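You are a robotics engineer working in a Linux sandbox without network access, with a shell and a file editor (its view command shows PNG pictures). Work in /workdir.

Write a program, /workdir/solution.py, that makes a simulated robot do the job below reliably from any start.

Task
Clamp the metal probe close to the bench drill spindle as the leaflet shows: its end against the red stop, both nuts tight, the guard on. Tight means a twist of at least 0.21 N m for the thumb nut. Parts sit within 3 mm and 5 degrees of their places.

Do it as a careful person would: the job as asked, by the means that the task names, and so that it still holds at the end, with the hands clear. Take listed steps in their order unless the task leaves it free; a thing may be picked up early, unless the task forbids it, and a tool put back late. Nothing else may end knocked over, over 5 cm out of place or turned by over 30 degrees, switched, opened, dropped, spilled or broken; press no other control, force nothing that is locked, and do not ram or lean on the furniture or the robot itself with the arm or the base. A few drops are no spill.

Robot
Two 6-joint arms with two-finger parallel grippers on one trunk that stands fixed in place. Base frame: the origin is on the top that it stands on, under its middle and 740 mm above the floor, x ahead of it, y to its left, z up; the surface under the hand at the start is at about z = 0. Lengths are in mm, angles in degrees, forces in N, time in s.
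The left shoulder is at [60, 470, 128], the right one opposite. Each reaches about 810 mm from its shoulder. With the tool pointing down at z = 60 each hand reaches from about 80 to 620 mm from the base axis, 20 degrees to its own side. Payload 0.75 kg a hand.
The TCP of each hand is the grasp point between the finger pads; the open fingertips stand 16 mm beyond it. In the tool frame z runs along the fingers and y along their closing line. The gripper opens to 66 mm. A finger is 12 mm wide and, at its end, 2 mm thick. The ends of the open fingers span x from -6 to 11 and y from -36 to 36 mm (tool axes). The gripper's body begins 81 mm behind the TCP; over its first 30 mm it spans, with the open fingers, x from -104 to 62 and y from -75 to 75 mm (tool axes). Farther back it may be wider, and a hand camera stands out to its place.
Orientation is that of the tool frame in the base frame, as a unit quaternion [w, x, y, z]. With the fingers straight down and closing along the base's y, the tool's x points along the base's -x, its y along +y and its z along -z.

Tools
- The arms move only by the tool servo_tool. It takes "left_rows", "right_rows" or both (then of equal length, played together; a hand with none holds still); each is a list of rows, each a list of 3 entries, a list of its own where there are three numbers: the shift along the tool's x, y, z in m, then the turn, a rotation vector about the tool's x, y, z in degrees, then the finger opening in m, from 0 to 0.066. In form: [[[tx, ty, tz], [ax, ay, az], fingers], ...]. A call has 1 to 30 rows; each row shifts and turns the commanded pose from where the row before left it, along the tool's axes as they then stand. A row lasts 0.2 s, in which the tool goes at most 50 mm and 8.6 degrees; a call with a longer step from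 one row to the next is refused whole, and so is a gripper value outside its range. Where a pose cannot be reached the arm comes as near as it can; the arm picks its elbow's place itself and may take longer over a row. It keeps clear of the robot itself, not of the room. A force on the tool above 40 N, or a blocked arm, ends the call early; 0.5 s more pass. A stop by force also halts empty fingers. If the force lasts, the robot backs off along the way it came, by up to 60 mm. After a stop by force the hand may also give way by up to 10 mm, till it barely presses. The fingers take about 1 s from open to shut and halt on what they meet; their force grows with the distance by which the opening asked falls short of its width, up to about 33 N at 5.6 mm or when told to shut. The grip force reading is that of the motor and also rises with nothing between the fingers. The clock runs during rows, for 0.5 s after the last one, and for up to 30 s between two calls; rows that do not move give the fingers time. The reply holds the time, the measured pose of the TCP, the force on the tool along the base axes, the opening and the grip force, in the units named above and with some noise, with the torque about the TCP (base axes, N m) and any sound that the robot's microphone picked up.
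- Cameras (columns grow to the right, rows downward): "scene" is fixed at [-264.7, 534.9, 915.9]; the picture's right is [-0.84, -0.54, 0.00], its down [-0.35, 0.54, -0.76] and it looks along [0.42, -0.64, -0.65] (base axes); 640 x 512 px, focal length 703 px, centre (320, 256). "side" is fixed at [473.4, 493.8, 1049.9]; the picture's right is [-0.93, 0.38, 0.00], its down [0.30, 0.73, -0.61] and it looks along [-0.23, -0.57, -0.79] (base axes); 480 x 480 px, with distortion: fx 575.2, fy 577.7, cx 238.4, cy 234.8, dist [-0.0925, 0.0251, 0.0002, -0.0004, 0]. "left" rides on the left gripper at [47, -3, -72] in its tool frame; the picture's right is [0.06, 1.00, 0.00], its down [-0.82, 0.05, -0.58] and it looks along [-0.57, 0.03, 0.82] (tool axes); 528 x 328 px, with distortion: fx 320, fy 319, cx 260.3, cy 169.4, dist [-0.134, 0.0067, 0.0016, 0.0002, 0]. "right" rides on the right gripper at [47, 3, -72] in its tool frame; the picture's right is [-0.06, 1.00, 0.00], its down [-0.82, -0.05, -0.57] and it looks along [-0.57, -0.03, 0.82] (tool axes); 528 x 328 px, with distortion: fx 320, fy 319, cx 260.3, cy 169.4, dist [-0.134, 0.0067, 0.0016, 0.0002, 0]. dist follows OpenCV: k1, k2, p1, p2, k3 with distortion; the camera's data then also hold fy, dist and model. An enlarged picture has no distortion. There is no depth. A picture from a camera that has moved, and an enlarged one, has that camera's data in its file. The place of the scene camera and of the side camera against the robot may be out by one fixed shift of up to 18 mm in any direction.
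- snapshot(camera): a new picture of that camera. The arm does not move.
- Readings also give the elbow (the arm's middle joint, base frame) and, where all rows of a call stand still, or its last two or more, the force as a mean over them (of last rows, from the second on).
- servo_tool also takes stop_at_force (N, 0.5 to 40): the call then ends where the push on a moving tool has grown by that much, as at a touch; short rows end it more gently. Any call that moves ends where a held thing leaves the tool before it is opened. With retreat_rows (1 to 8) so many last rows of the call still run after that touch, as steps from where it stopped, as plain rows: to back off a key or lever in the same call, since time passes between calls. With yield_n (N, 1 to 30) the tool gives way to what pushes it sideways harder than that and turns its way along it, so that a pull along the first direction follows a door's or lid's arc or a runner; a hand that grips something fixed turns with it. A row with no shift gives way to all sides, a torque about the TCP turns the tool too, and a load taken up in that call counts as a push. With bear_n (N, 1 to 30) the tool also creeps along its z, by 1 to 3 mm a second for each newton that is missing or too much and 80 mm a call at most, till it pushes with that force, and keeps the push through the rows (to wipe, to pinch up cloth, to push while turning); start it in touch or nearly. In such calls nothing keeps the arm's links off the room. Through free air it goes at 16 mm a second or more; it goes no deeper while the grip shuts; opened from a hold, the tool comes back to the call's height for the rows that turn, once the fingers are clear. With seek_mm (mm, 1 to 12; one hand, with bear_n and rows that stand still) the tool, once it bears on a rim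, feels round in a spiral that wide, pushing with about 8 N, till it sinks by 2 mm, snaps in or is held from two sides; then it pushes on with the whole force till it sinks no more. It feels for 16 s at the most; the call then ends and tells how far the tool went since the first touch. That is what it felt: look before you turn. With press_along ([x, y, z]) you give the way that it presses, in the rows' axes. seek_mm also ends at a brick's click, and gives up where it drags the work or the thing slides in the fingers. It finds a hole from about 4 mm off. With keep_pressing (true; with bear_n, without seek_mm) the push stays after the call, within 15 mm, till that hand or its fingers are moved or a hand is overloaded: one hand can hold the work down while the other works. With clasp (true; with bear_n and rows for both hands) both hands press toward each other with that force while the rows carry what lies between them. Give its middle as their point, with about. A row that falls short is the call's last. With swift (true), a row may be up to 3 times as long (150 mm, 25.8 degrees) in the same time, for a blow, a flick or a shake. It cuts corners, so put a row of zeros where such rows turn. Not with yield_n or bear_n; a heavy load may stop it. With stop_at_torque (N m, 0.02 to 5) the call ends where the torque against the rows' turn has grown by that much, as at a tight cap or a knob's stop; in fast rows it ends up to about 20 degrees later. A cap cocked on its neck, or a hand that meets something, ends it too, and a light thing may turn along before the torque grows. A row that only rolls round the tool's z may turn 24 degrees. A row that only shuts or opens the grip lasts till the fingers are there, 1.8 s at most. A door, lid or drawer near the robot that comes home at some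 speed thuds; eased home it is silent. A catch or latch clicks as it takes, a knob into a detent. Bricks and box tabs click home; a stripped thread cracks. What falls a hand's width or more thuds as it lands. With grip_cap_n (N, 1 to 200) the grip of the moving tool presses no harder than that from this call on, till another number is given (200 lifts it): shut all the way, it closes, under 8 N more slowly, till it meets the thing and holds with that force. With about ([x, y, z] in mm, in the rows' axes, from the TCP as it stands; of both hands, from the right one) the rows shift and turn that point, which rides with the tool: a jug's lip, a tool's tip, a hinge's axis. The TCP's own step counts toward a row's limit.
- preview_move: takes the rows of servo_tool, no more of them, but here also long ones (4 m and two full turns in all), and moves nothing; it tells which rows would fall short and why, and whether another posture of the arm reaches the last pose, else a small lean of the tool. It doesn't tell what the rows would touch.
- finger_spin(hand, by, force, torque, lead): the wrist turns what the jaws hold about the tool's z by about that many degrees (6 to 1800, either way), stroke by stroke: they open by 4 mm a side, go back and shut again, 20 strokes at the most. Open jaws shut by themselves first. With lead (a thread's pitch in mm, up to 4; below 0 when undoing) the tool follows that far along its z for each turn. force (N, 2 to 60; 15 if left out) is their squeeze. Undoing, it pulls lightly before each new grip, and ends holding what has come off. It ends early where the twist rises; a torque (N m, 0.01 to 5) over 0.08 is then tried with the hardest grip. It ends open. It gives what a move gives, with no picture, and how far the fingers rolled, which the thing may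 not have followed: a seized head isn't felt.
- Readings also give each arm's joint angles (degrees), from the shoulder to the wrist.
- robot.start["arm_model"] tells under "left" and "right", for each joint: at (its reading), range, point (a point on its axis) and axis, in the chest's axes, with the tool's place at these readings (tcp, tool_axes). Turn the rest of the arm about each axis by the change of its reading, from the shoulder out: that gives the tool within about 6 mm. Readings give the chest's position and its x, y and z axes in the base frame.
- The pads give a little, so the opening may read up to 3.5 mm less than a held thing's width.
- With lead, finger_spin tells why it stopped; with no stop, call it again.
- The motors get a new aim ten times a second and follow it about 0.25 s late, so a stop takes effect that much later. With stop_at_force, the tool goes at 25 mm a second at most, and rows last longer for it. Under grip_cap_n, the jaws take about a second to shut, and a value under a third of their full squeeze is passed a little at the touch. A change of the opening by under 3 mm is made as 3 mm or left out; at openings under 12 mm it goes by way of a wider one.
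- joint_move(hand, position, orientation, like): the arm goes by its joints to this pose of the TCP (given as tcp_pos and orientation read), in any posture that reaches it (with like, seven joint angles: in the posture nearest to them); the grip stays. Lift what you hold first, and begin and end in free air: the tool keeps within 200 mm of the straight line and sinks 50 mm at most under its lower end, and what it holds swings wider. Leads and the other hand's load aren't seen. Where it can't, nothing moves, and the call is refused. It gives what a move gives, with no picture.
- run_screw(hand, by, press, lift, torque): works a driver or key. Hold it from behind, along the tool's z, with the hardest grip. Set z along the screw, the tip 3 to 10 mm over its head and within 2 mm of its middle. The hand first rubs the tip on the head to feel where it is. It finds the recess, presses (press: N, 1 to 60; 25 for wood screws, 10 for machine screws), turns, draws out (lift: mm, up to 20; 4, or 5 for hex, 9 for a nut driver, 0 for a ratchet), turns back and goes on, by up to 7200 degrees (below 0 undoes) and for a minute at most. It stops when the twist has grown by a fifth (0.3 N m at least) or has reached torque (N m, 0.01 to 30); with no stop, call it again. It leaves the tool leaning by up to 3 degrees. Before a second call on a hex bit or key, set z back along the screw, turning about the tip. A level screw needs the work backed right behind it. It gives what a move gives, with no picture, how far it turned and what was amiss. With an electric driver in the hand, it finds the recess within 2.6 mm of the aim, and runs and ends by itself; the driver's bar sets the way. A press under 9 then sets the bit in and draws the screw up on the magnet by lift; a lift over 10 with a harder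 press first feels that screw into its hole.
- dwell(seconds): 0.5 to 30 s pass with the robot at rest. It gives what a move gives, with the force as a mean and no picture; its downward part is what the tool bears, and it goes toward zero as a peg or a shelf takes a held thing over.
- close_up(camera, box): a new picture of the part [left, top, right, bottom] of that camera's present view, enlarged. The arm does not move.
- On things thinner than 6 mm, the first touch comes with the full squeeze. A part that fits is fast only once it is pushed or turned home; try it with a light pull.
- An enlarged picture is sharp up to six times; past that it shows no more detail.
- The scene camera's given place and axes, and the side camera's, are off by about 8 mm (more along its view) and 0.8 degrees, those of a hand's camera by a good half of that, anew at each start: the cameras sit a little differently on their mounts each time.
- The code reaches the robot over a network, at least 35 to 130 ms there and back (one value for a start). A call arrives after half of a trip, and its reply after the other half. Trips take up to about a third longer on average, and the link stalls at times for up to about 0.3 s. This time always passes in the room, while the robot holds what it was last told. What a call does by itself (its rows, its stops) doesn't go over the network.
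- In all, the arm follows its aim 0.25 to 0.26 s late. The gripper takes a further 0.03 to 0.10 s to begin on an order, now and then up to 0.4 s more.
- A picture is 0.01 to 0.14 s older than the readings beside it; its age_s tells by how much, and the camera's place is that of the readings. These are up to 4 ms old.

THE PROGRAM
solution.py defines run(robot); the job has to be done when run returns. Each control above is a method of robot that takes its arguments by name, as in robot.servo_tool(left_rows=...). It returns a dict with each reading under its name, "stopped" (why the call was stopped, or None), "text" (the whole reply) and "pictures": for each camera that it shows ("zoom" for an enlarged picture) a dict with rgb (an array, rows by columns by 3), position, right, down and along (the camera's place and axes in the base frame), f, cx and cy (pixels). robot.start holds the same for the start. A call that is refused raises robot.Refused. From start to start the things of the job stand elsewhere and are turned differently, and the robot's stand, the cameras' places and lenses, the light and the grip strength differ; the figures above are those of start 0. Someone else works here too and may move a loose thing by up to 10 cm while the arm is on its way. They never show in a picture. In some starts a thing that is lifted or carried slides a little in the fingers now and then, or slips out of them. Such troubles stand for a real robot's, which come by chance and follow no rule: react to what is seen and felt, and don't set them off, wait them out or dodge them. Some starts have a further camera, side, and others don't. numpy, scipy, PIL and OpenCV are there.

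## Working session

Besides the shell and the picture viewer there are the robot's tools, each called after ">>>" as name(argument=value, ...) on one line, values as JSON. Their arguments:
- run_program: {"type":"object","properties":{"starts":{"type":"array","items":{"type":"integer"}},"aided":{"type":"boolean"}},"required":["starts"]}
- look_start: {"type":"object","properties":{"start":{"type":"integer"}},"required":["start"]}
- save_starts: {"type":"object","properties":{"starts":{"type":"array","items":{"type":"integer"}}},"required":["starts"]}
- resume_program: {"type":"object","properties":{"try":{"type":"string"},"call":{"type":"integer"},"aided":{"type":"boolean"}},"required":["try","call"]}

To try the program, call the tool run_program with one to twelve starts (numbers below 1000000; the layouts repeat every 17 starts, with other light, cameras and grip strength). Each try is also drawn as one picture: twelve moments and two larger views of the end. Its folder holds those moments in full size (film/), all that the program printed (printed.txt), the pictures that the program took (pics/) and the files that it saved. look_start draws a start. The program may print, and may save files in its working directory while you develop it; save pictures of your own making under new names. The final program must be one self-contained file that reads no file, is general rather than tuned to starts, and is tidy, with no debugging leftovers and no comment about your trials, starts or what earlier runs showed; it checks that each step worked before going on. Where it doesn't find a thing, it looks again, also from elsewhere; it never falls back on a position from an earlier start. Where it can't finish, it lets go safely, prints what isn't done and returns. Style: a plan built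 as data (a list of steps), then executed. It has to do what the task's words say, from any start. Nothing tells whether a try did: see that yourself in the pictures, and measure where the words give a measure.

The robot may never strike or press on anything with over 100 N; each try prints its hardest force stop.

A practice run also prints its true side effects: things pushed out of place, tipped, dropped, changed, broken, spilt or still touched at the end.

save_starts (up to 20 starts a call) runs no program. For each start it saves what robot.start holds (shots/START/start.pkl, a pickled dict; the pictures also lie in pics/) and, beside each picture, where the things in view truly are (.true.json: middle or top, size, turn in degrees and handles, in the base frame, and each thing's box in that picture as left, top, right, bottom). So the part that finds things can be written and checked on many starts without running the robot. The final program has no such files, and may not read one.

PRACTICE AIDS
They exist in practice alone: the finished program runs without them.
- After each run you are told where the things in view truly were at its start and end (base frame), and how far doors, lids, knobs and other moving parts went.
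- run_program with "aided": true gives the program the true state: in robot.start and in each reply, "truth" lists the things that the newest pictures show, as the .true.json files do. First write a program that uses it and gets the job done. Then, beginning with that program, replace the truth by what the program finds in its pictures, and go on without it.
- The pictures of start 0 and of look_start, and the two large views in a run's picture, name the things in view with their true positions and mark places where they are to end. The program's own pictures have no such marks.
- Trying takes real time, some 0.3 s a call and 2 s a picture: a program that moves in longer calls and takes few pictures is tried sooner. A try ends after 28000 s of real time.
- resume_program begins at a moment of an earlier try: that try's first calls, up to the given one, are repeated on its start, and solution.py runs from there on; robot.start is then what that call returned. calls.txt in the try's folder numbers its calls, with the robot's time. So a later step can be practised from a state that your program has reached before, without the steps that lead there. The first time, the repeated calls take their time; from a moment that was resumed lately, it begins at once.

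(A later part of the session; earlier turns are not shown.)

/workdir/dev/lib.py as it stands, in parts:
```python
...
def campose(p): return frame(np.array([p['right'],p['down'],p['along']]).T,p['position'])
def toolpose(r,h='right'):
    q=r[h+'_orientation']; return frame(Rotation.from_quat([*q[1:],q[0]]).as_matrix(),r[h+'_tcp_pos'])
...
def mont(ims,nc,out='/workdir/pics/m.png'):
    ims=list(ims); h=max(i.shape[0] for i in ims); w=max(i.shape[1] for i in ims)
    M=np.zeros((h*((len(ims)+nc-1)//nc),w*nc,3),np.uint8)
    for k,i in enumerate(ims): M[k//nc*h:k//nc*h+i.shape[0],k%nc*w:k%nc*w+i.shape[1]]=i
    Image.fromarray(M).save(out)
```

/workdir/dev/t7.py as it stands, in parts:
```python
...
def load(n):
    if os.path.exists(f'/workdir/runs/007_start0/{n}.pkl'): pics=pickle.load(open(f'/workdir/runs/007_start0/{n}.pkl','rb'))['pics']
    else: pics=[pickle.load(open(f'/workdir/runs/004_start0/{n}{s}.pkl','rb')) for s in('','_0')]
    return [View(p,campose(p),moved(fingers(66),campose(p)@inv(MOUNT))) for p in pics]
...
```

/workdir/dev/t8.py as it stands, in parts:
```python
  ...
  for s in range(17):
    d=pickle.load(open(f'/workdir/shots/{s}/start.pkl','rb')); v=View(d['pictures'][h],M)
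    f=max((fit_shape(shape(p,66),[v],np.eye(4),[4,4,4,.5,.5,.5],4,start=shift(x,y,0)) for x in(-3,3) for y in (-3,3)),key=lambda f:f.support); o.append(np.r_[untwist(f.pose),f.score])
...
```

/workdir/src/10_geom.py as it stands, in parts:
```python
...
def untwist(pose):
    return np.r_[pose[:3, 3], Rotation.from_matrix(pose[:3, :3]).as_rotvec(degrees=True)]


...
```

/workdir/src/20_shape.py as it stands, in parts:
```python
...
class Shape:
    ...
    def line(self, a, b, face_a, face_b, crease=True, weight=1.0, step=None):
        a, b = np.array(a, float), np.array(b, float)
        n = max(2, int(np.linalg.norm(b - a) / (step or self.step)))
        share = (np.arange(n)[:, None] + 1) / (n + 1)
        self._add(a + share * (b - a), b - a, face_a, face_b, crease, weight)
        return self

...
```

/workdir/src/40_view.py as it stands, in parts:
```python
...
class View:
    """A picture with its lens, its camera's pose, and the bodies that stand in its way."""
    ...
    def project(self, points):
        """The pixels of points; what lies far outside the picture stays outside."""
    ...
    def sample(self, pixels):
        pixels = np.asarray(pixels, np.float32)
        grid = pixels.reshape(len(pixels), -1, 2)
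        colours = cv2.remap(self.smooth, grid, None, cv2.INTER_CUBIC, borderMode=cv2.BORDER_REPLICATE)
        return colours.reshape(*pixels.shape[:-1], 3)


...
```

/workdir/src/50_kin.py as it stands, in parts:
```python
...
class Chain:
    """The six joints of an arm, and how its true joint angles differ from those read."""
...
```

```bash
cd /workdir; cat > dev/v1.py <<'E'
exec(open('/workdir/dev/lib.py').read())
ims=[]
for f in ['runs/005_start0/v00.pkl','runs/005_start0/v03.pkl','runs/005_start0/v06.pkl','runs/006_start0/v00.pkl','runs/006_start0/v02.pkl','runs/006_start0/v04.pkl']:
    d=pickle.load(open(f,'rb')); print(f,d.keys() if isinstance(d,dict) else type(d))
    p=d['pics'][0]
    ims.append(np.asarray(p['rgb'])[::-1,::-1])
mont(ims,2)
E
python3 dev/v1.py; cat runs/007_start0/calls.txt | head -20; ls runs/007_start0 runs/007_start0/film
```

```text
runs/005_start0/v00.pkl dict_keys(['pics', 'read', 'cmd'])
runs/005_start0/v03.pkl dict_keys(['pics', 'read', 'cmd'])
runs/005_start0/v06.pkl dict_keys(['pics', 'read', 'cmd'])
runs/006_start0/v00.pkl dict_keys(['pics', 'read', 'cmd'])
runs/006_start0/v02.pkl dict_keys(['pics', 'read', 'cmd'])
runs/006_start0/v04.pkl dict_keys(['pics', 'read', 'cmd'])
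1 1.6 s servo_tool
2 4.2 s servo_tool
3 6.7 s dwell
4 6.8 s snapshot
5 6.9 s close_up
6 8.9 s servo_tool
7 9.7 s servo_tool
8 12.2 s dwell
9 12.3 s snapshot
10 12.4 s close_up
11 14.5 s servo_tool
12 15.9 s servo_tool
13 17.5 s servo_tool
14 20.1 s dwell
15 20.1 s snapshot
16 20.2 s close_up
17 22.6 s servo_tool
18 23.8 s servo_tool
19 26.4 s dwell
20 26.4 s snapshot
runs/007_start0:
calls.txt
collar0.pkl
cradle0.pkl
cradle1.pkl
film
film.png
guard0.pkl
hand0.pkl
hand1.pkl
hand2.pkl
nut0.pkl
nut1.pkl
pics
printed.txt
rest0.pkl
rest1.pkl
solution.py
stop0.pkl
stop1.pkl
strap0.pkl
strap1.pkl

runs/007_start0/film:
00_0s.png
01_7s.png
02_18s.png
03_23s.png
04_36s.png
05_41s.png
06_54s.png
07_59s.png
08_71s.png
09_76s.png
10_89s.png
11_93s.png
```

View /workdir/pics/m.png

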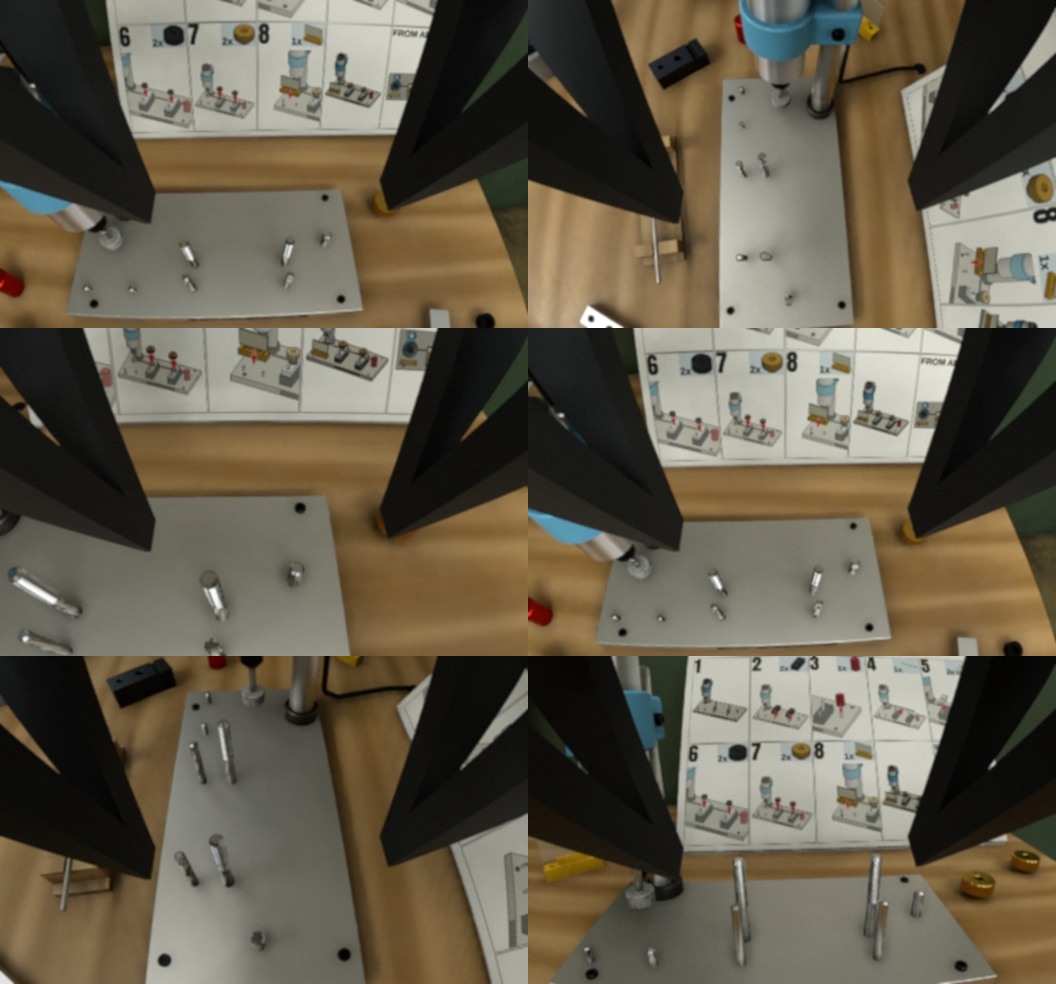

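```bash
cd /workdir; cat > dev/v2.py <<'E'
exec(open('/workdir/dev/lib.py').read())
for s in range(17):
    th={}
    for f in glob.glob(f'shots/{s}/pics/*.true.json'):
        for t in json.load(open(f))['things']:
            th[(t['name'],tuple(t['centre']))]=t
    mine=('probe cradle','strap clamp','clamp collar','end stop','spark guard','short metal probe','thumb nut')
    print(s,' | '.join(f"{n[:12]} {c[0]:.0f},{c[1]:.0f},{t['foot_top_z'][1]:.0f}" for (n,c),t in sorted(th.items()) if n not in mine and c[1]<300))
    print('    ',' | '.join(f"{n[-6:]} {c[0]:.0f},{c[1]:.0f},{t['yaw']+90:.0f}" for (n,c),t in sorted(th.items()) if n in ('probe cradle','spark guard','end stop','short metal probe')))
st=pickle.load(open('shots/0/start.pkl','rb'))
print(st['arm_model']['right'])
E
python3 dev/v2.py; sed -n 1,60p runs/007_start0/printed.txt | cut -c1-260
```

```text
0 knurled bolt 401,257,128
     d stop 287,-2,173 | cradle 206,-47,32 | cradle 244,88,5 |  probe 194,-215,7 |  guard 438,17,40
1 knurled bolt 401,257,128 | leaflet 524,-312,265
     d stop 307,-28,204 | cradle 232,-56,15 | cradle 269,36,-4 |  probe 198,-195,5 |  guard 391,5,-6
2 knurled bolt 401,257,128 | small probe  206,-243,28
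     d stop 413,-29,163 | cradle 112,-170,-20 | cradle 280,83,-32 |  probe 206,-243,6 |  guard 305,-7,-35
3 knurled bolt 401,257,128
     d stop 280,-33,209 | cradle 162,-23,9 | cradle 256,76,16 |  probe 196,-185,13 |  guard 411,4,-12
4 knurled bolt 401,257,128
     d stop 270,-12,149 | cradle 104,-144,29 | cradle 111,-9,22 |  probe 206,-239,-1 |  guard 445,-9,11
5 knurled bolt 401,257,128
     d stop 294,-26,152 | cradle 190,-71,-17 | cradle 198,51,-36 |  probe 188,-204,5 |  guard 415,8,6
6 knurled bolt 401,257,128
     d stop 309,24,186 | cradle 86,-171,-1 | cradle 203,56,-15 |  probe 205,-257,8 |  guard 391,13,-8
7 knurled bolt 401,257,128
     d stop 422,-27,195 | cradle 187,49,-9 | cradle 209,-56,-32 |  probe 143,-214,36 |  guard 293,18,-29
8 knurled bolt 401,212,128 | knurled bolt 401,257,128
     d stop 399,15,183 | cradle 212,10,-10 | cradle 279,65,11 |  probe 155,-198,9 |  guard 298,-2,-2
9 knurled bolt 401,257,128
     d stop 215,-36,191 | cradle 117,-148,31 | cradle 316,92,-3 |  probe 207,-181,-4 |  guard 294,15,-4
10 knurled bolt 401,257,128
     d stop 315,-23,181 | cradle 194,-50,10 | cradle 279,23,-8 |  probe 176,-181,-20 |  guard 429,7,4
11 knurled bolt 401,257,128
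     d stop 257,-15,186 | cradle 141,-38,-23 | cradle 263,63,41 |  probe 145,-230,-10 |  guard 354,-5,15
12 knurled bolt 401,212,128 | knurled bolt 401,257,128
     d stop 240,-50,205 | cradle 170,-96,1 | cradle 234,64,27 |  probe 169,-271,-32 |  guard 352,9,41
13 knurled bolt 401,257,128
     d stop 407,-16,147 | cradle 192,-33,23 | cradle 232,31,0 |  probe 148,-228,-18 |  guard 337,28,31
14 knurled bolt 401,257,128 | small probe  192,-241,28
     d stop 275,-11,210 | cradle 97,-138,2 | cradle 128,-33,-1 |  probe 192,-241,9 |  guard 361,17,15
15 knurled bolt 401,257,128
     d stop 244,-4,187 | cradle 201,-68,-28 | cradle 219,51,5 |  probe 146,-201,28 |  guard 332,15,8
16 knurled bolt 401,257,128 | small probe  193,-263,28
     d stop 222,-88,163 | cradle 108,-121,-12 | cradle 173,12,2 |  probe 193,-263,-23 |  guard 326,-8,30
{'at': [14.73, -23.42, 0.0, 95.17, 0.04, 108.84, 14.77], 'range': [[-175.0, 175.0], [-104.0, 70.0], [0.0, 0.0], [2.0, 178.0], [-175.0, 175.0], [-105.0, 126.0], [-175.0, 175.0]], 'point': [[60.0, -470.0, -48.0], [60.0, -470.0, 0.0], [60.0, -470.0, 0.0], [-2.5, -486.4, 299.0], [181.2, -438.1, 361.6], [273.1, -414.0, 392.9], [272.0, -414.2, 288.2]], 'axis': [[0.0, 0.0, 1.0], [-0.2542, 0.9672, 0.0], [0.0, 0.0, 0.0], [-0.2542, 0.9672, 0.0], [0.9185, 0.2414, 0.3132], [-0.2544, 0.9671, 0.0007], [-0.0101, -0.002, -0.9999]], 'slides': [False, False, False, False, False, False, False], 'tcp': [271.1, -414.4, 193.2], 'tool_axes': [[-1.0, 0.0014, 0.0093], [0.0013, 1.0, -0.002], [-0.0093, -0.002, -1.0]]}
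go [ 397.48 -465.45  321.2 ] err [-1.38 -0.25 -2.  ] [0.11 0.46 0.11] F [-6.9, -0.8, -7.9] J [0.7, -1.5, 0.0, 74.2, 0.1, 107.9, 0.5] t 1.6 None []
go [ 397.48 -465.45   87.23] err [1.42 0.15 4.37] [ 0.11 -0.11  0.11] F [0.8, -1.6, 3.2] J [0.8, 2.1, 0.0, 114.5, 0.1, 63.4, 0.6] t 4.2 None []
go [ 328.87 -465.11   87.23] err [ 1.43 -0.79  0.27] [ 0.28  0.59 -0.38] F [6.2, -0.1, -1.0] J [1.9, -31.4, 0.0, 159.4, -10.7, 7.8, 12.4] t 8.9 None []
go [ 328.87 -465.11   69.82] err [2.23 0.31 6.58] [ 0.42 -0.03  0.18] F [-0.5, 0.7, 4.9] J [1.6, -28.7, 0.0, 161.1, -14.4, 2.7, 15.6] t 9.7 None []
go [ 300. -400.  150.] err [-1.6 -2.2  4. ] [-0.11  0.    0.  ] F [-5.7, -1.5, -2.7] J [16.0, -19.1, 0.0, 124.0, -0.1, 75.1, 16.0] t 14.5 None []
go [ 224.05 -463.62  150.  ] err [1.95 0.42 6.1 ] [ 0.11 -0.34  0.11] F [4.9, 1.1, 1.2] J [2.3, -36.5, 0.0, 135.9, 0.1, 80.4, 2.1] t 15.9 None []
go [ 224.05 -463.62   72.55] err [1.15 0.62 5.65] [ 0.11 -0.46  0.  ] F [0.0, -0.1, 5.1] J [2.3, -30.8, 0.0, 148.2, 0.1, 62.1, 2.1] t 17.5 None []
go [ 212.2  -414.88   91.91] err [-1.8  -2.12  2.49] [-0.03  0.51  0.  ] F [-0.2, -0.3, -5.3] J [19.3, -33.3, 0.0, 146.3, 0.0, 67.5, -40.7] t 22.6 None []
go [ 212.2  -414.88   91.91] err [-1.6  -1.62  2.99] [-0.13  0.45  0.16] F [-1.8, -0.4, -3.1] J [19.5, -33.3, 0.0, 146.2, 0.0, 67.6, -40.7] t 23.8 None []
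go [ 211.53 -405.15  102.43] err [-2.23 -1.65  3.07] [0.06 0.05 0.7 ] F [-5.0, -1.0, -3.4] J [19.8, -30.5, 0.0, 142.5, 2.7, 72.5, 28.1] t 29.3 None []
go [ 211.53 -405.15  102.43] err [-2.13 -1.55  3.27] [0.06 0.05 0.7 ] F [-4.3, -1.2, -3.1] J [19.8, -30.5, 0.0, 142.4, 2.7, 72.5, 28.1] t 30.5 None []
go [ 200. -350.  170.] err [-0.4 -1.8  0.3] [-0.5   0.53 -0.46] F [1.2, 0.8, -4.5] J [40.3, -32.6, 0.0, 130.8, 0.0, 82.6, -9.4] t 35.6 None []
go [ 148.78 -259.65  170.  ] err [ 2.02 -2.15  6.  ] [-0.23 -0.12 -0.02] F [-0.6, 0.8, 3.2] J [68.5, -34.5, 0.0, 132.2, -2.6, 67.7, 9.2] t 37.0 None []
go [ 148.78 -259.65  154.48] err [ 2.32 -2.05  6.62] [-0.02 -0.28  0.13] F [-0.7, 0.3, 3.7] J [68.4, -34.1, 0.0, 134.8, -2.6, 64.4, 9.0] t 38.2 None []
go [ 164.81 -194.9   243.57] err [ 0.29 -3.2   2.33] [-0.4  -0.24  0.73] F [-3.4, -5.8, -4.9] J [63.1, -9.9, 0.0, 98.2, 8.6, 96.5, 63.0] t 43.5 None []
go [ 164.81 -194.9   243.57] err [ 0.39 -3.2   2.73] [-0.44 -0.24  0.27] F [-3.9, -5.1, -4.2] J [63.1, -9.9, 0.0, 98.1, 8.6, 96.6, 63.4] t 44.7 None []
go [ 190. -200.  170.] err [ 1.5 -0.3  3.1] [-0.77  0.02 -0.46] F [2.9, 5.4, 2.6] J [64.1, -9.6, 0.0, 111.2, -0.3, 79.1, 14.6] t 49.7 None []
go [209.27 -92.3  170.  ] err [-0.97 -2.8   2.4 ] [-0.8  -0.11  0.37] F [-2.6, -3.8, 1.5] J [57.6, -5.8, 0.0, 114.3, 30.2, 49.2, -58.2] t 52.1 None []
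go [209.27 -92.3   84.02] err [ 0.63 -0.4   5.88] [-0.03 -0.09  0.27] F [1.8, 0.8, 5.2] J [57.3, 1.8, 0.0, 123.2, 41.9, 35.4, -73.6] t 53.7 None []
go [188.4  -34.28 129.34] err [ 1.5  -4.02  1.66] [-0.78 -0.46  0.34] F [-2.0, -10.1, -1.4] J [72.0, 22.6, 0.0, 77.4, 2.7, 84.4, 41.3] t 59.4 None []
go [188.4  -34.28 129.34] err [ 1.6  -3.62  1.76] [-0.78 -0.46  0.34] F [-3.2, -9.9, -2.0] J [72.0, 22.7, 0.0, 77.2, 2.7, 84.5, 41.3] t 60.6 None []
go [228.36 -26.41 129.34] err [ 0.04 -1.69 -5.34] [-1.51  0.37 -0.27] F [2.8, 11.5, -1.4] J [76.4, 11.0, 0.0, 100.9, -23.9, 47.5, 49.4] t 65.1 None []
go [228.36 -26.41 101.96] err [ 1.04 -0.79  6.14] [-0.07 -0.26 -0.07] F [0.2, 0.8, 4.2] J [76.3, 11.7, 0.0, 103.7, -26.2, 42.9, 52.2] t 66.3 None []
go [267.23   9.08 114.59] err [ 1.17 -3.48  1.51] [-0.83 -0.46  0.13] F [-5.0, -11.6, -2.2] J [66.6, 35.3, 0.0, 59.0, -0.6, 86.3, 36.5] t 70.6 None []
go [267.23   9.08 114.59] err [ 0.97 -2.78  1.71] [-0.74 -0.32  0.13] F [-5.1, -13.8, -2.4] J [66.6, 35.5, 0.0, 58.7, -0.5, 86.4, 36.5] t 71.8 None []
go [297.41 -11.75 153.98] err [ 1.29 -1.05 -8.68] [-1.43  0.75 -0.24] F [4.1, 11.6, -1.3] J [72.5, 19.1, 0.0, 86.5, -32.3, 57.7, 66.0] t 76.3 None []
go [297.41 -11.75 153.98] err [ 1.39 -1.15 -8.68] [-1.42  0.49 -0.12] F [3.7, 12.5, -1.0] J [72.6, 19.0, 0.0, 86.7, -32.7, 57.5, 66.2] t 77.5 None []
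go [230. -60. 150.] err [ 1.  -1.7 -8.3] [-1.83  0.    0.57] F [0.8, 0.5, -5.2] J [67.6, 18.8, 0.0, 81.1, -0.7, 81.8, 67.0] t 82.0 None []
go [ 180. -200.  150.] err [ 1.5 -0.4  1.8] [-1.03  0.11  0.11] F [2.0, 7.2, 1.1] J [66.0, -9.2, 0.0, 115.1, -0.3, 75.1, 65.9] t 83.6 None []
go [ 200. -200.  150.] err [-1.5 -4.2  3.2] [-0.43 -0.23  0.48] F [-2.1, -5.3, -2.0] J [62.7, -9.0, 0.0, 114.6, -0.3, 74.7, 95.3] t 86.2 None []
go [ 200. -200.  150.] err [-0.2 -3.2  3.7] [-0.47  0.02  0.37] F [-2.6, -3.8, -1.5] J [62.5, -8.7, 0.0, 114.2, -0.2, 74.9, 95.1] t 88.7 None []
go [ 200. -200.  150.] err [ 0.8 -2.8  3.3] [-0.41  0.04 -0.13] F [-1.3, -3.2, -1.1] J [62.4, -8.6, 0.0, 114.1, -0.2, 74.8, 5.5] t 93.1 None []
```

```bash
cd /workdir; grep -ho '{"name": "leaflet[^}]*}' shots/*/pics/*.true.json runs/*/*.txt | sort | uniq | head; cat > dev/v3.py <<'E'
exec(open('/workdir/dev/lib.py').read())
ims=[]
for s in range(17):
    st=pickle.load(open(f'shots/{s}/start.pkl','rb'))
    p=st['pictures']['scene']; v=View(p,campose(p))
    xs,ys=np.meshgrid(np.arange(700,0,-2.),np.arange(300,-620,-2.),indexing='ij')
    P=np.stack([xs,ys,0*xs],-1)
    im=np.clip(v.sample(v.project(P)),0,255).astype(np.uint8).copy()
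    for x in (400,450,500): cv2.line(im,(0,(700-x)//2),(460,(700-x)//2),(255,0,255),1)
    cv2.putText(im,str(s),(5,20),0,.7,(255,255,0),2)
    ims.append(cv2.resize(im,None,fx=.8,fy=.8,interpolation=cv2.INTER_AREA))
mont(ims,4)
E
python3 dev/v3.py
```

```text
{"name": "leaflet", "centre": [524.0, -312.0, 133.0], "size": [420.0, 193.0, 265.0], "yaw": -95.0, "tilt": 0, "foot_top_z": [0.0, 265.0], "box": [0, 125, 194, 435]}
{"name": "leaflet", "centre": [524.0, -312.0, 133.0], "size": [420.0, 193.0, 265.0], "yaw": -95.0, "tilt": 0, "foot_top_z": [0.0, 265.0], "box": [48, 73, 228, 285]}
{"name": "leaflet", "centre": [524.0, -312.0, 133.0], "size": [420.0, 193.0, 265.0], "yaw": -95.0, "tilt": 0, "foot_top_z": [0.0, 265.0], "box": [74, 123, 444, 359]}
{"name": "leaflet", "centre": [524.0, -312.0, 133.0], "size": [420.0, 193.0, 265.0], "yaw": -95.0, "tilt": 0, "foot_top_z": [0.0, 265.0]}
```

View /workdir/pics/m.png

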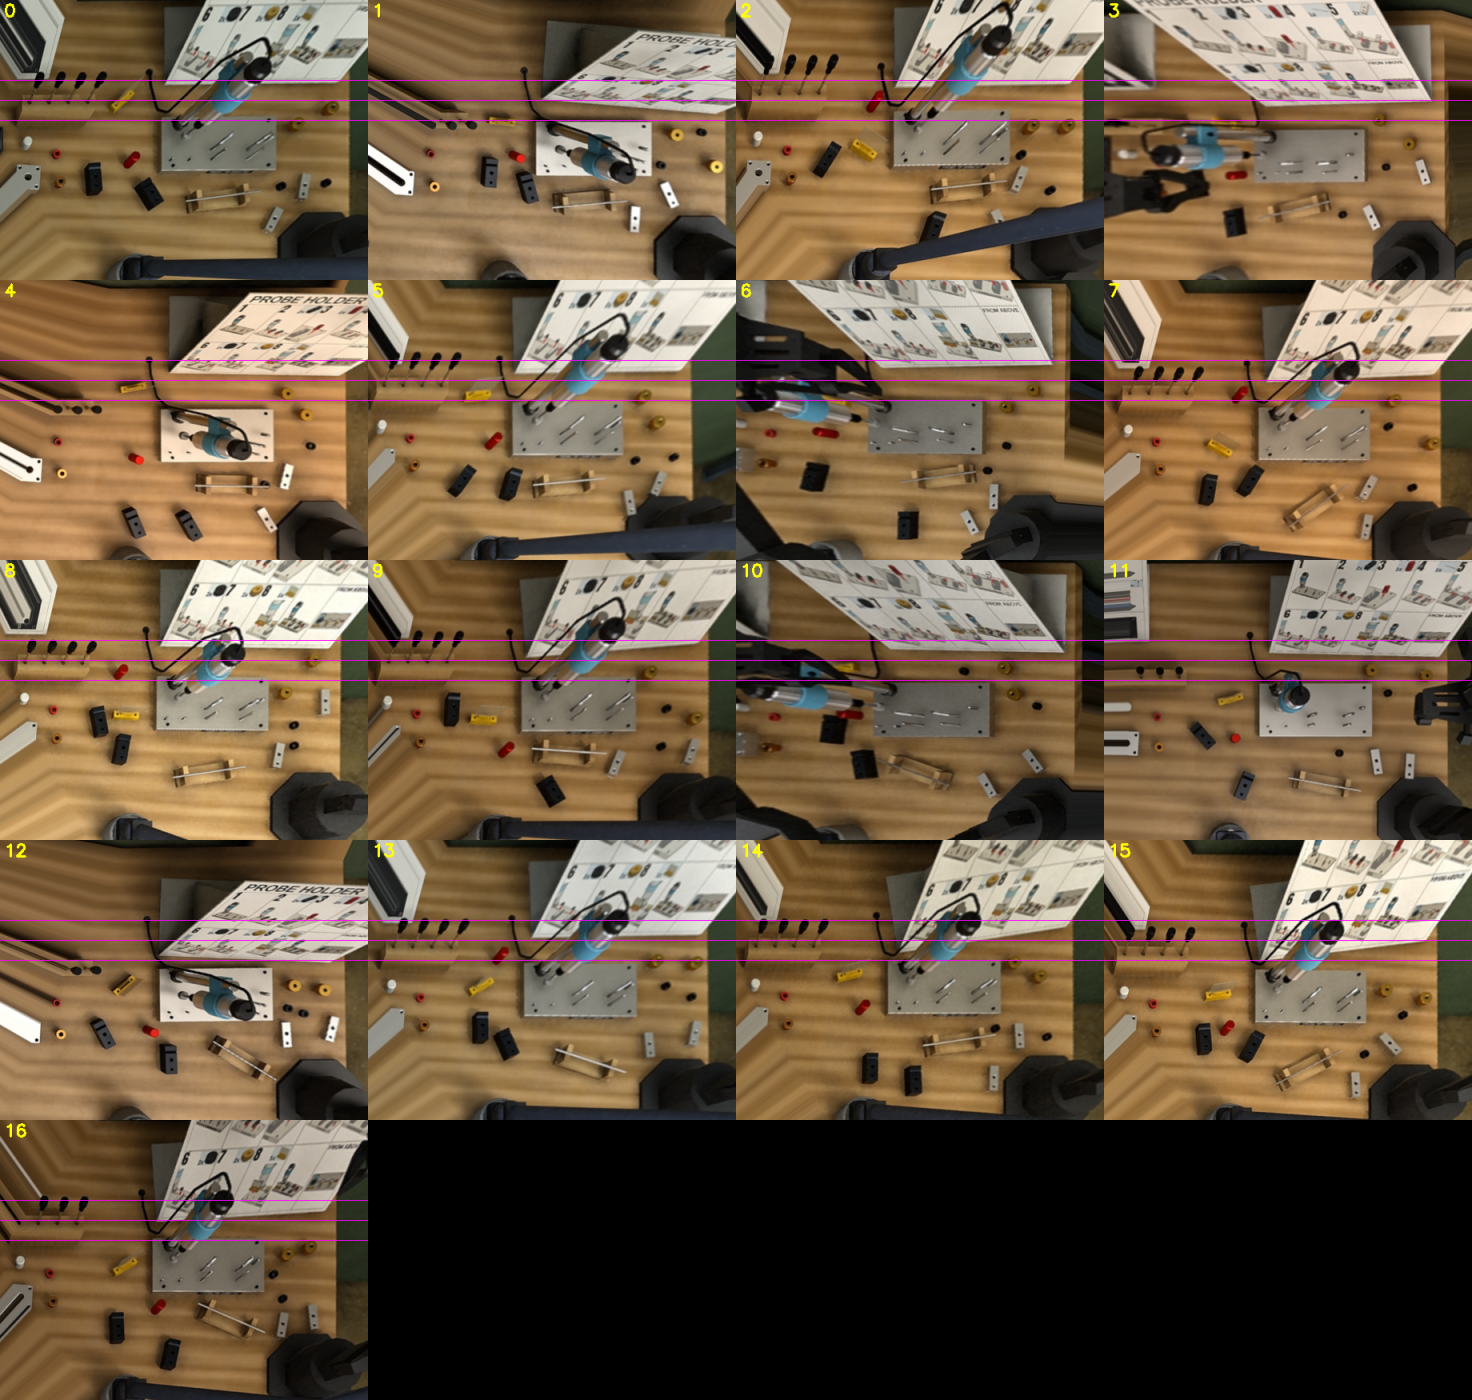

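```bash
cd /workdir; cat dev/t9.py; echo ------; cat dev/t8.py; echo -----; cat dev/t1.py; python3 - <<'E'
import pickle
for f in ('pp','pp2','pp3'):
    d=pickle.load(open(f'/workdir/dev/{f}.pkl','rb')); print(f,type(d),len(d), list(d)[:3] if isinstance(d,dict) else '')
E
```

```text
exec(open('/workdir/dev/lib.py').read())
d0=pickle.load(open('/workdir/shots/0/start.pkl','rb')); ch=Chain(d0['arm_model']['right'],np.array(d0['chest position'])); print(ch.upper,ch.fore,ch.hand,ch.crook)
cl=Chain(d0['arm_model']['left'],np.array(d0['chest position'])); print(cl.upper,cl.fore,cl.hand,cl.crook,cl.joints(toolpose(d0,'left')),d0['left_joint angles'])
for k in (0,3,8):
    d=pickle.load(open(f'/workdir/runs/005_start0/v{k:02d}.pkl','rb')); T=toolpose(d['read']); q=ch.joints(T); print(q,d['read']['right_joint angles'],untwist(inv(T)@ch.links(q)[-1]),ch.torques(q))
def wire(im,v,pts,c,k=1):
    H=ConvexHull(pts); px=v.project(pts)
    for i,s in enumerate(H.simplices):
        for j,n in enumerate(H.neighbors[i]):
            if H.equations[i,:3]@H.equations[n,:3]<.999:
                a,b=np.delete(s,j); cv2.line(im,tuple(np.int32(px[a]*k)),tuple(np.int32(px[b]*k)),c,1,cv2.LINE_AA)
ims=[]
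for k,j,tip in [(0,0,(330,373)),(2,0,(335,372)),(0,1,None),(2,1,None)]:
    d=pickle.load(open(f'/workdir/runs/007_start0/hand{k}.pkl','rb')); p=d['pics'][j]; v=View(p,campose(p))
    f=max((fit_shape(PLATE,[v],shift(333+x,-225+y,14),[20,20,20,1,1,1],6) for x in (-10,0,10) for y in(-10,0,10)),key=lambda f:f.support); print(untwist(f.pose),f.score)
    T=f.pose@inv(twist([320,-208,20,1.5,.5,-1]))@toolpose(d['read'])
    im=np.uint8(255*(p['rgb']/255)**.6).copy()
    for b in HAND_BODY+finger_points(d['read']['right_gripper_width']): wire(im,v,carry(T,b),(0,255,0))
    for b in DRILL: wire(im,v,carry(f.pose,cylinder(*b)),(255,0,0))
    ims.append(im)
P=pickle.load(open('/workdir/dev/pp2.pkl','rb'))[1]
for k in (9,2):
    d=pickle.load(open(f'/workdir/runs/005_start0/v{k:02d}.pkl','rb')); p=d['pics'][0]; v=View(p,campose(p)); f=fit_shape(PLATE,[v],P[k],[9,9,9,2,2,2],4); print(untwist(f.pose),f.score)
    im=cv2.resize(p['rgb'],None,fx=3,fy=3)
    for b in DRILL: wire(im,v,carry(f.pose,cylinder(*b)),(255,0,0),3)
    ims.append(im[::-1,::-1][:900,450:1090] if k==9 else im[::-1,::-1][:500,450:1090])
mont(ims[:2]+ims[5:]+ims[2:4],3); mont(ims[4:5],1,'/workdir/pics/m2.png')
------
__name__='x'
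exec(open('/workdir/dev/lib.py').read()); exec(open('/workdir/dev/cal.py').read())
MOUNT=twist([47.5,2.8,-71.5,-26.85,-28.5,90.2])
def shape(p,g):
    globals().update(p); s=Shape(1.0)
    for sg in(-1,1):
        P=lambda x,y,z:(x,sg*(g/2+y),z); n=[1,0,-1]
        s.line(P(xa,ya,za),P(xb,ya,zb),n,n)
        s.line(P(xa,yc,zc),P(xd,yd,-20),n,n)
        s.line(P(xb,ya,zb),P(xe,ye,-30),n,n)
    return s
p=dict(xa=6,ya=0,za=16,xb=-6,zb=16,yc=2,zc=16,xd=15,yd=15,xe=-10,ye=1)
data=[]
for g in (66,40,28,16):
    d=pickle.load(open(f'/workdir/runs/005_start0/g{g:02d}.pkl','rb')); data.append((d['read']['right_gripper_width'],[View(q,MOUNT) for q in d['pics']]))
# rough start from picked corners
pk=[(0,-1,(23,76),(40,132)),(0,1,(480,50),(469,111)),(2,-1,(152,69),(161,126)),(2,1,(347,58),(344,118))]
def res(x):
    r=[]
    for i,sg,a,b in pk:
        g,vs=data[i]
        r+=list(vs[1].project([x[0],x[5]+sg*(g/2+x[4]),x[1]])-a)+list(vs[1].project([x[2],x[5]+sg*(g/2+x[4]),x[3]])-b)
    return r
o=least_squares(res,[6,16,-6,16,0,0]); print(o.x,o.fun)
p.update(xa=o.x[0],za=o.x[1],xb=o.x[2],zb=o.x[3],ya=o.x[4],zc=o.x[1])
free=list(p); T=shift(0,o.x[5],0); p00=dict(p)
for span in (5,4,3,2,1.5,1,.7,.5,.3,.2,.2):
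    n=len(free)+3; A=np.eye(n)/8**2; b=np.zeros(n); b[:len(free)]=-np.array([p[k]-p00[k] for k in free])/64; tot=sw=0
    for g,vs in data:
        S=shape(p,g)
        for v in vs:
            e=Edges(v,S,T,2*span); J=[]
            for k in free:
                P=shape({**p,k:p[k]+.002},g).edges[:,:3]; dd,ii=cKDTree(P).query(e.points)
                J.append(np.where(dd<.01,np.einsum('ij,ij->i',v.project(carry(T,P[ii]))-e.pixels,e.normal)/.002,0))
            for j in (1,3,5): J.append(e.position(T@twist(np.eye(6)[j]*.01))/.01)
            J=np.array(J).T; m,t=e.match(T,span*.7); w=t/(1+(e.scale*.25)**2); A+=J.T@(J*w[:,None]); b+=J.T@(m*w); sw+=t.sum(); tot+=len(t)
    x=np.linalg.solve(A,b)
    for j,k in enumerate(free): p[k]+=x[j]
    T=T@twist([0,x[-3],0,x[-2],0,x[-1]])
print({k:round(float(v),2) for k,v in p.items()},untwist(T),sw/tot)
ims=[overlay(v,[(shape(p,g),T)],1,gain=1.6) for g,vs in data[::2] for v in vs]
for h,M in (('right',MOUNT),('left',twist([47.4,-2.9,-71.7,-28.08,-26.43,83.62]))):
  o=[]
  for s in range(17):
    d=pickle.load(open(f'/workdir/shots/{s}/start.pkl','rb')); v=View(d['pictures'][h],M)
    f=max((fit_shape(shape(p,66),[v],np.eye(4),[4,4,4,.5,.5,.5],4,start=shift(x,y,0)) for x in(-3,3) for y in (-3,3)),key=lambda f:f.support); o.append(np.r_[untwist(f.pose),f.score])
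  o=np.array(o); print(h,'mean',o.mean(0),'sd',o.std(0)); print(o[:5])
mont(ims,2)
-----
exec(open('/workdir/dev/lib.py').read().replace('os.path.abspath(__file__)',"'/workdir/dev/lib.py'"))
for g in (66,40,28,16,4,0):
    d=pickle.load(open(f'/workdir/runs/005_start0/g{g:02d}.pkl','rb'))
    print(g,d['read']['right_gripper_width'],d['read']['right_finger_force'],untwist(inv(toolpose(d['read']))@campose(d['pics'][0])))
ims=[]
for g in (66,28,0):
    d=pickle.load(open(f'/workdir/runs/005_start0/g{g:02d}.pkl','rb'))
    for p in d['pics']:
        ims.append(np.uint8(255*(p['rgb']/255)**.55))
mont(ims,2)
pp <class 'list'> 11 
pp2 <class 'tuple'> 2 
pp3 <class 'tuple'> 2 
```

```bash
cd /workdir; cat > dev/v4.py <<'E'
exec(open('/workdir/dev/lib.py').read())
for s in range(17):
    st=pickle.load(open(f'shots/{s}/start.pkl','rb'))
    ch=Chain(st['arm_model']['right'],np.array(st['chest position']))
    print(s,st['chest position'],np.array(st['chest axes'])[0],st['right_tcp_pos'],st['left_tcp_pos'],ch.shoulder,round(ch.hand,1),untwist(inv(toolpose(st))@campose(st['pictures']['right'])),list(st['pictures']))
print(st['text'])
E
python3 dev/v4.py
```

```text
0 [-0.1, 0.1, 128.0] [1. 0. 0.] [271.2, -414.2, 321.2] [300.4, 470.6, 324.8] [  59.9 -469.9  128. ] 199.7 [ 47.38   2.46 -71.53 -26.79 -28.52  90.12] ['scene', 'right', 'left', 'side']
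1 [-0.1, 0.1, 128.1] [1. 0. 0.] [285.4, -305.9, 319.9] [300.4, 470.6, 324.8] [  59.9 -469.9  128.1] 199.8 [ 47.8    3.22 -71.55 -26.97 -28.54  90.28] ['scene', 'right', 'left', 'side']
2 [-0.0, 0.1, 128.0] [1. 0. 0.] [269.4, -320.6, 320.7] [300.7, 469.9, 324.7] [  60.  -469.9  128. ] 199.7 [ 47.27   2.62 -71.65 -26.87 -28.54  90.16] ['scene', 'right', 'left', 'side']
3 [0.1, 0.1, 128.0] [1. 0. 0.] [287.9, -303.9, 355.0] [301.0, 470.0, 350.3] [  60.1 -469.9  128. ] 199.7 [ 46.97   3.12 -71.55 -26.85 -28.47  90.19] ['scene', 'right', 'left', 'side']
4 [-0.1, -0.1, 127.9] [1. 0. 0.] [368.4, -437.3, 320.1] [300.7, 470.4, 324.5] [  59.9 -470.1  127.9] 199.7 [ 47.     2.89 -71.35 -26.92 -28.43  90.27] ['scene', 'right', 'left', 'side']
5 [0.1, -0.2, 128.0] [1. 0. 0.] [362.1, -427.1, 320.2] [300.7, 470.4, 324.7] [  60.1 -470.2  128. ] 199.7 [ 47.11   2.62 -71.56 -27.   -28.59  90.14] ['scene', 'right', 'left', 'side']
6 [0.0, -0.0, 128.1] [1. 0. 0.] [311.0, -384.8, 320.6] [300.4, 470.7, 324.4] [  60.  -470.   128.1] 199.8 [ 47.31   2.51 -71.74 -26.85 -28.44  90.23] ['scene', 'right', 'left', 'side']
7 [0.0, -0.0, 127.8] [1. 0. 0.] [312.7, -450.9, 321.2] [300.4, 469.9, 325.2] [  60.  -470.   127.8] 199.7 [ 47.22   2.66 -71.34 -26.9  -28.38  90.26] ['scene', 'right', 'left', 'side']
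8 [0.0, 0.1, 128.1] [1. 0. 0.] [315.6, -473.6, 320.7] [300.5, 470.3, 324.6] [  60.  -469.9  128.1] 199.7 [ 47.74   3.34 -71.44 -26.84 -28.51  90.35] ['scene', 'right', 'left', 'side']
9 [0.1, 0.0, 128.1] [1. 0. 0.] [289.9, -301.9, 320.3] [300.7, 470.0, 325.1] [  60.1 -470.   128.1] 199.7 [ 47.51   2.42 -71.15 -26.94 -28.56  90.16] ['scene', 'right', 'left', 'side']
10 [0.0, 0.0, 128.1] [1. 0. 0.] [318.1, -358.3, 320.8] [300.7, 470.4, 324.7] [  60.  -470.   128.1] 199.7 [ 47.91   3.55 -71.73 -26.79 -28.43  90.26] ['scene', 'right', 'left', 'side']
11 [-0.1, 0.0, 128.0] [1. 0. 0.] [277.0, -313.7, 364.7] [301.0, 470.0, 360.4] [  59.9 -470.   128. ] 199.8 [ 47.87   2.78 -71.75 -26.95 -28.67  90.25] ['scene', 'right', 'left', 'side']
12 [-0.2, -0.0, 128.1] [1. 0. 0.] [289.0, -451.5, 366.9] [301.0, 470.4, 362.1] [  59.8 -470.   128.1] 199.7 [ 46.92   2.9  -71.43 -26.92 -28.53  90.22] ['scene', 'right', 'left', 'side']
13 [0.1, 0.0, 127.9] [1. 0. 0.] [291.6, -300.7, 320.7] [300.5, 470.0, 324.7] [  60.1 -470.   127.9] 199.7 [ 47.96   3.06 -71.54 -26.84 -28.43  90.12] ['scene', 'right', 'left', 'side']
14 [0.1, 0.0, 128.1] [1. 0. 0.] [276.7, -377.6, 320.7] [300.5, 469.9, 325.2] [  60.1 -470.   128.1] 199.8 [ 47.81   2.66 -71.44 -26.81 -28.55  90.25] ['scene', 'right', 'left', 'side']
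15 [0.0, 0.0, 127.9] [1. 0. 0.] [295.9, -360.1, 320.4] [300.6, 470.1, 324.8] [  60.  -470.   127.9] 199.7 [ 47.05   3.06 -71.26 -26.79 -28.58  90.18] ['scene', 'right', 'left', 'side']
16 [0.0, 0.0, 127.9] [1. 0. 0.] [290.3, -301.3, 320.4] [300.3, 470.0, 325.2] [  60.  -470.   127.9] 199.7 [ 47.76   2.92 -71.45 -26.84 -28.5   90.23] ['scene', 'right', 'left', 'side']
clock: 0.0
left_tcp_pos: [300.3, 470.0, 325.2]
left_orientation: [-0.005, -0.001, 1.0, 0.001]
left_ft_force: [-0.1, -1.1, -0.3]
left_wrist_torque: [-0.02, 0.06, -0.05]
left_gripper_width: 66.0
left_finger_force: 0.0
left_joint angles: [0.1, -19.1, 0.0, 90.9, -0.1, 108.9, 0.1]
left_elbow: [18.0, 470.2, 431.0]
right_tcp_pos: [290.3, -301.3, 320.4]
right_orientation: [-0.004, -0.002, 1.0, -0.004]
right_ft_force: [-0.2, 0.5, -0.7]
right_wrist_torque: [-0.02, 0.0, 0.0]
right_gripper_width: 66.0
right_finger_force: 0.2
right_joint angles: [36.2, -11.2, 0.0, 84.5, -0.1, 107.4, 36.0]
right_elbow: [60.0, -470.0, 434.1]
chest position: [0.0, 0.0, 127.9]
chest axes: [[1.0, 0.0004, 0.0], [-0.0004, 1.0, 0.0], [0.0, 0.0, 1.0]]
```

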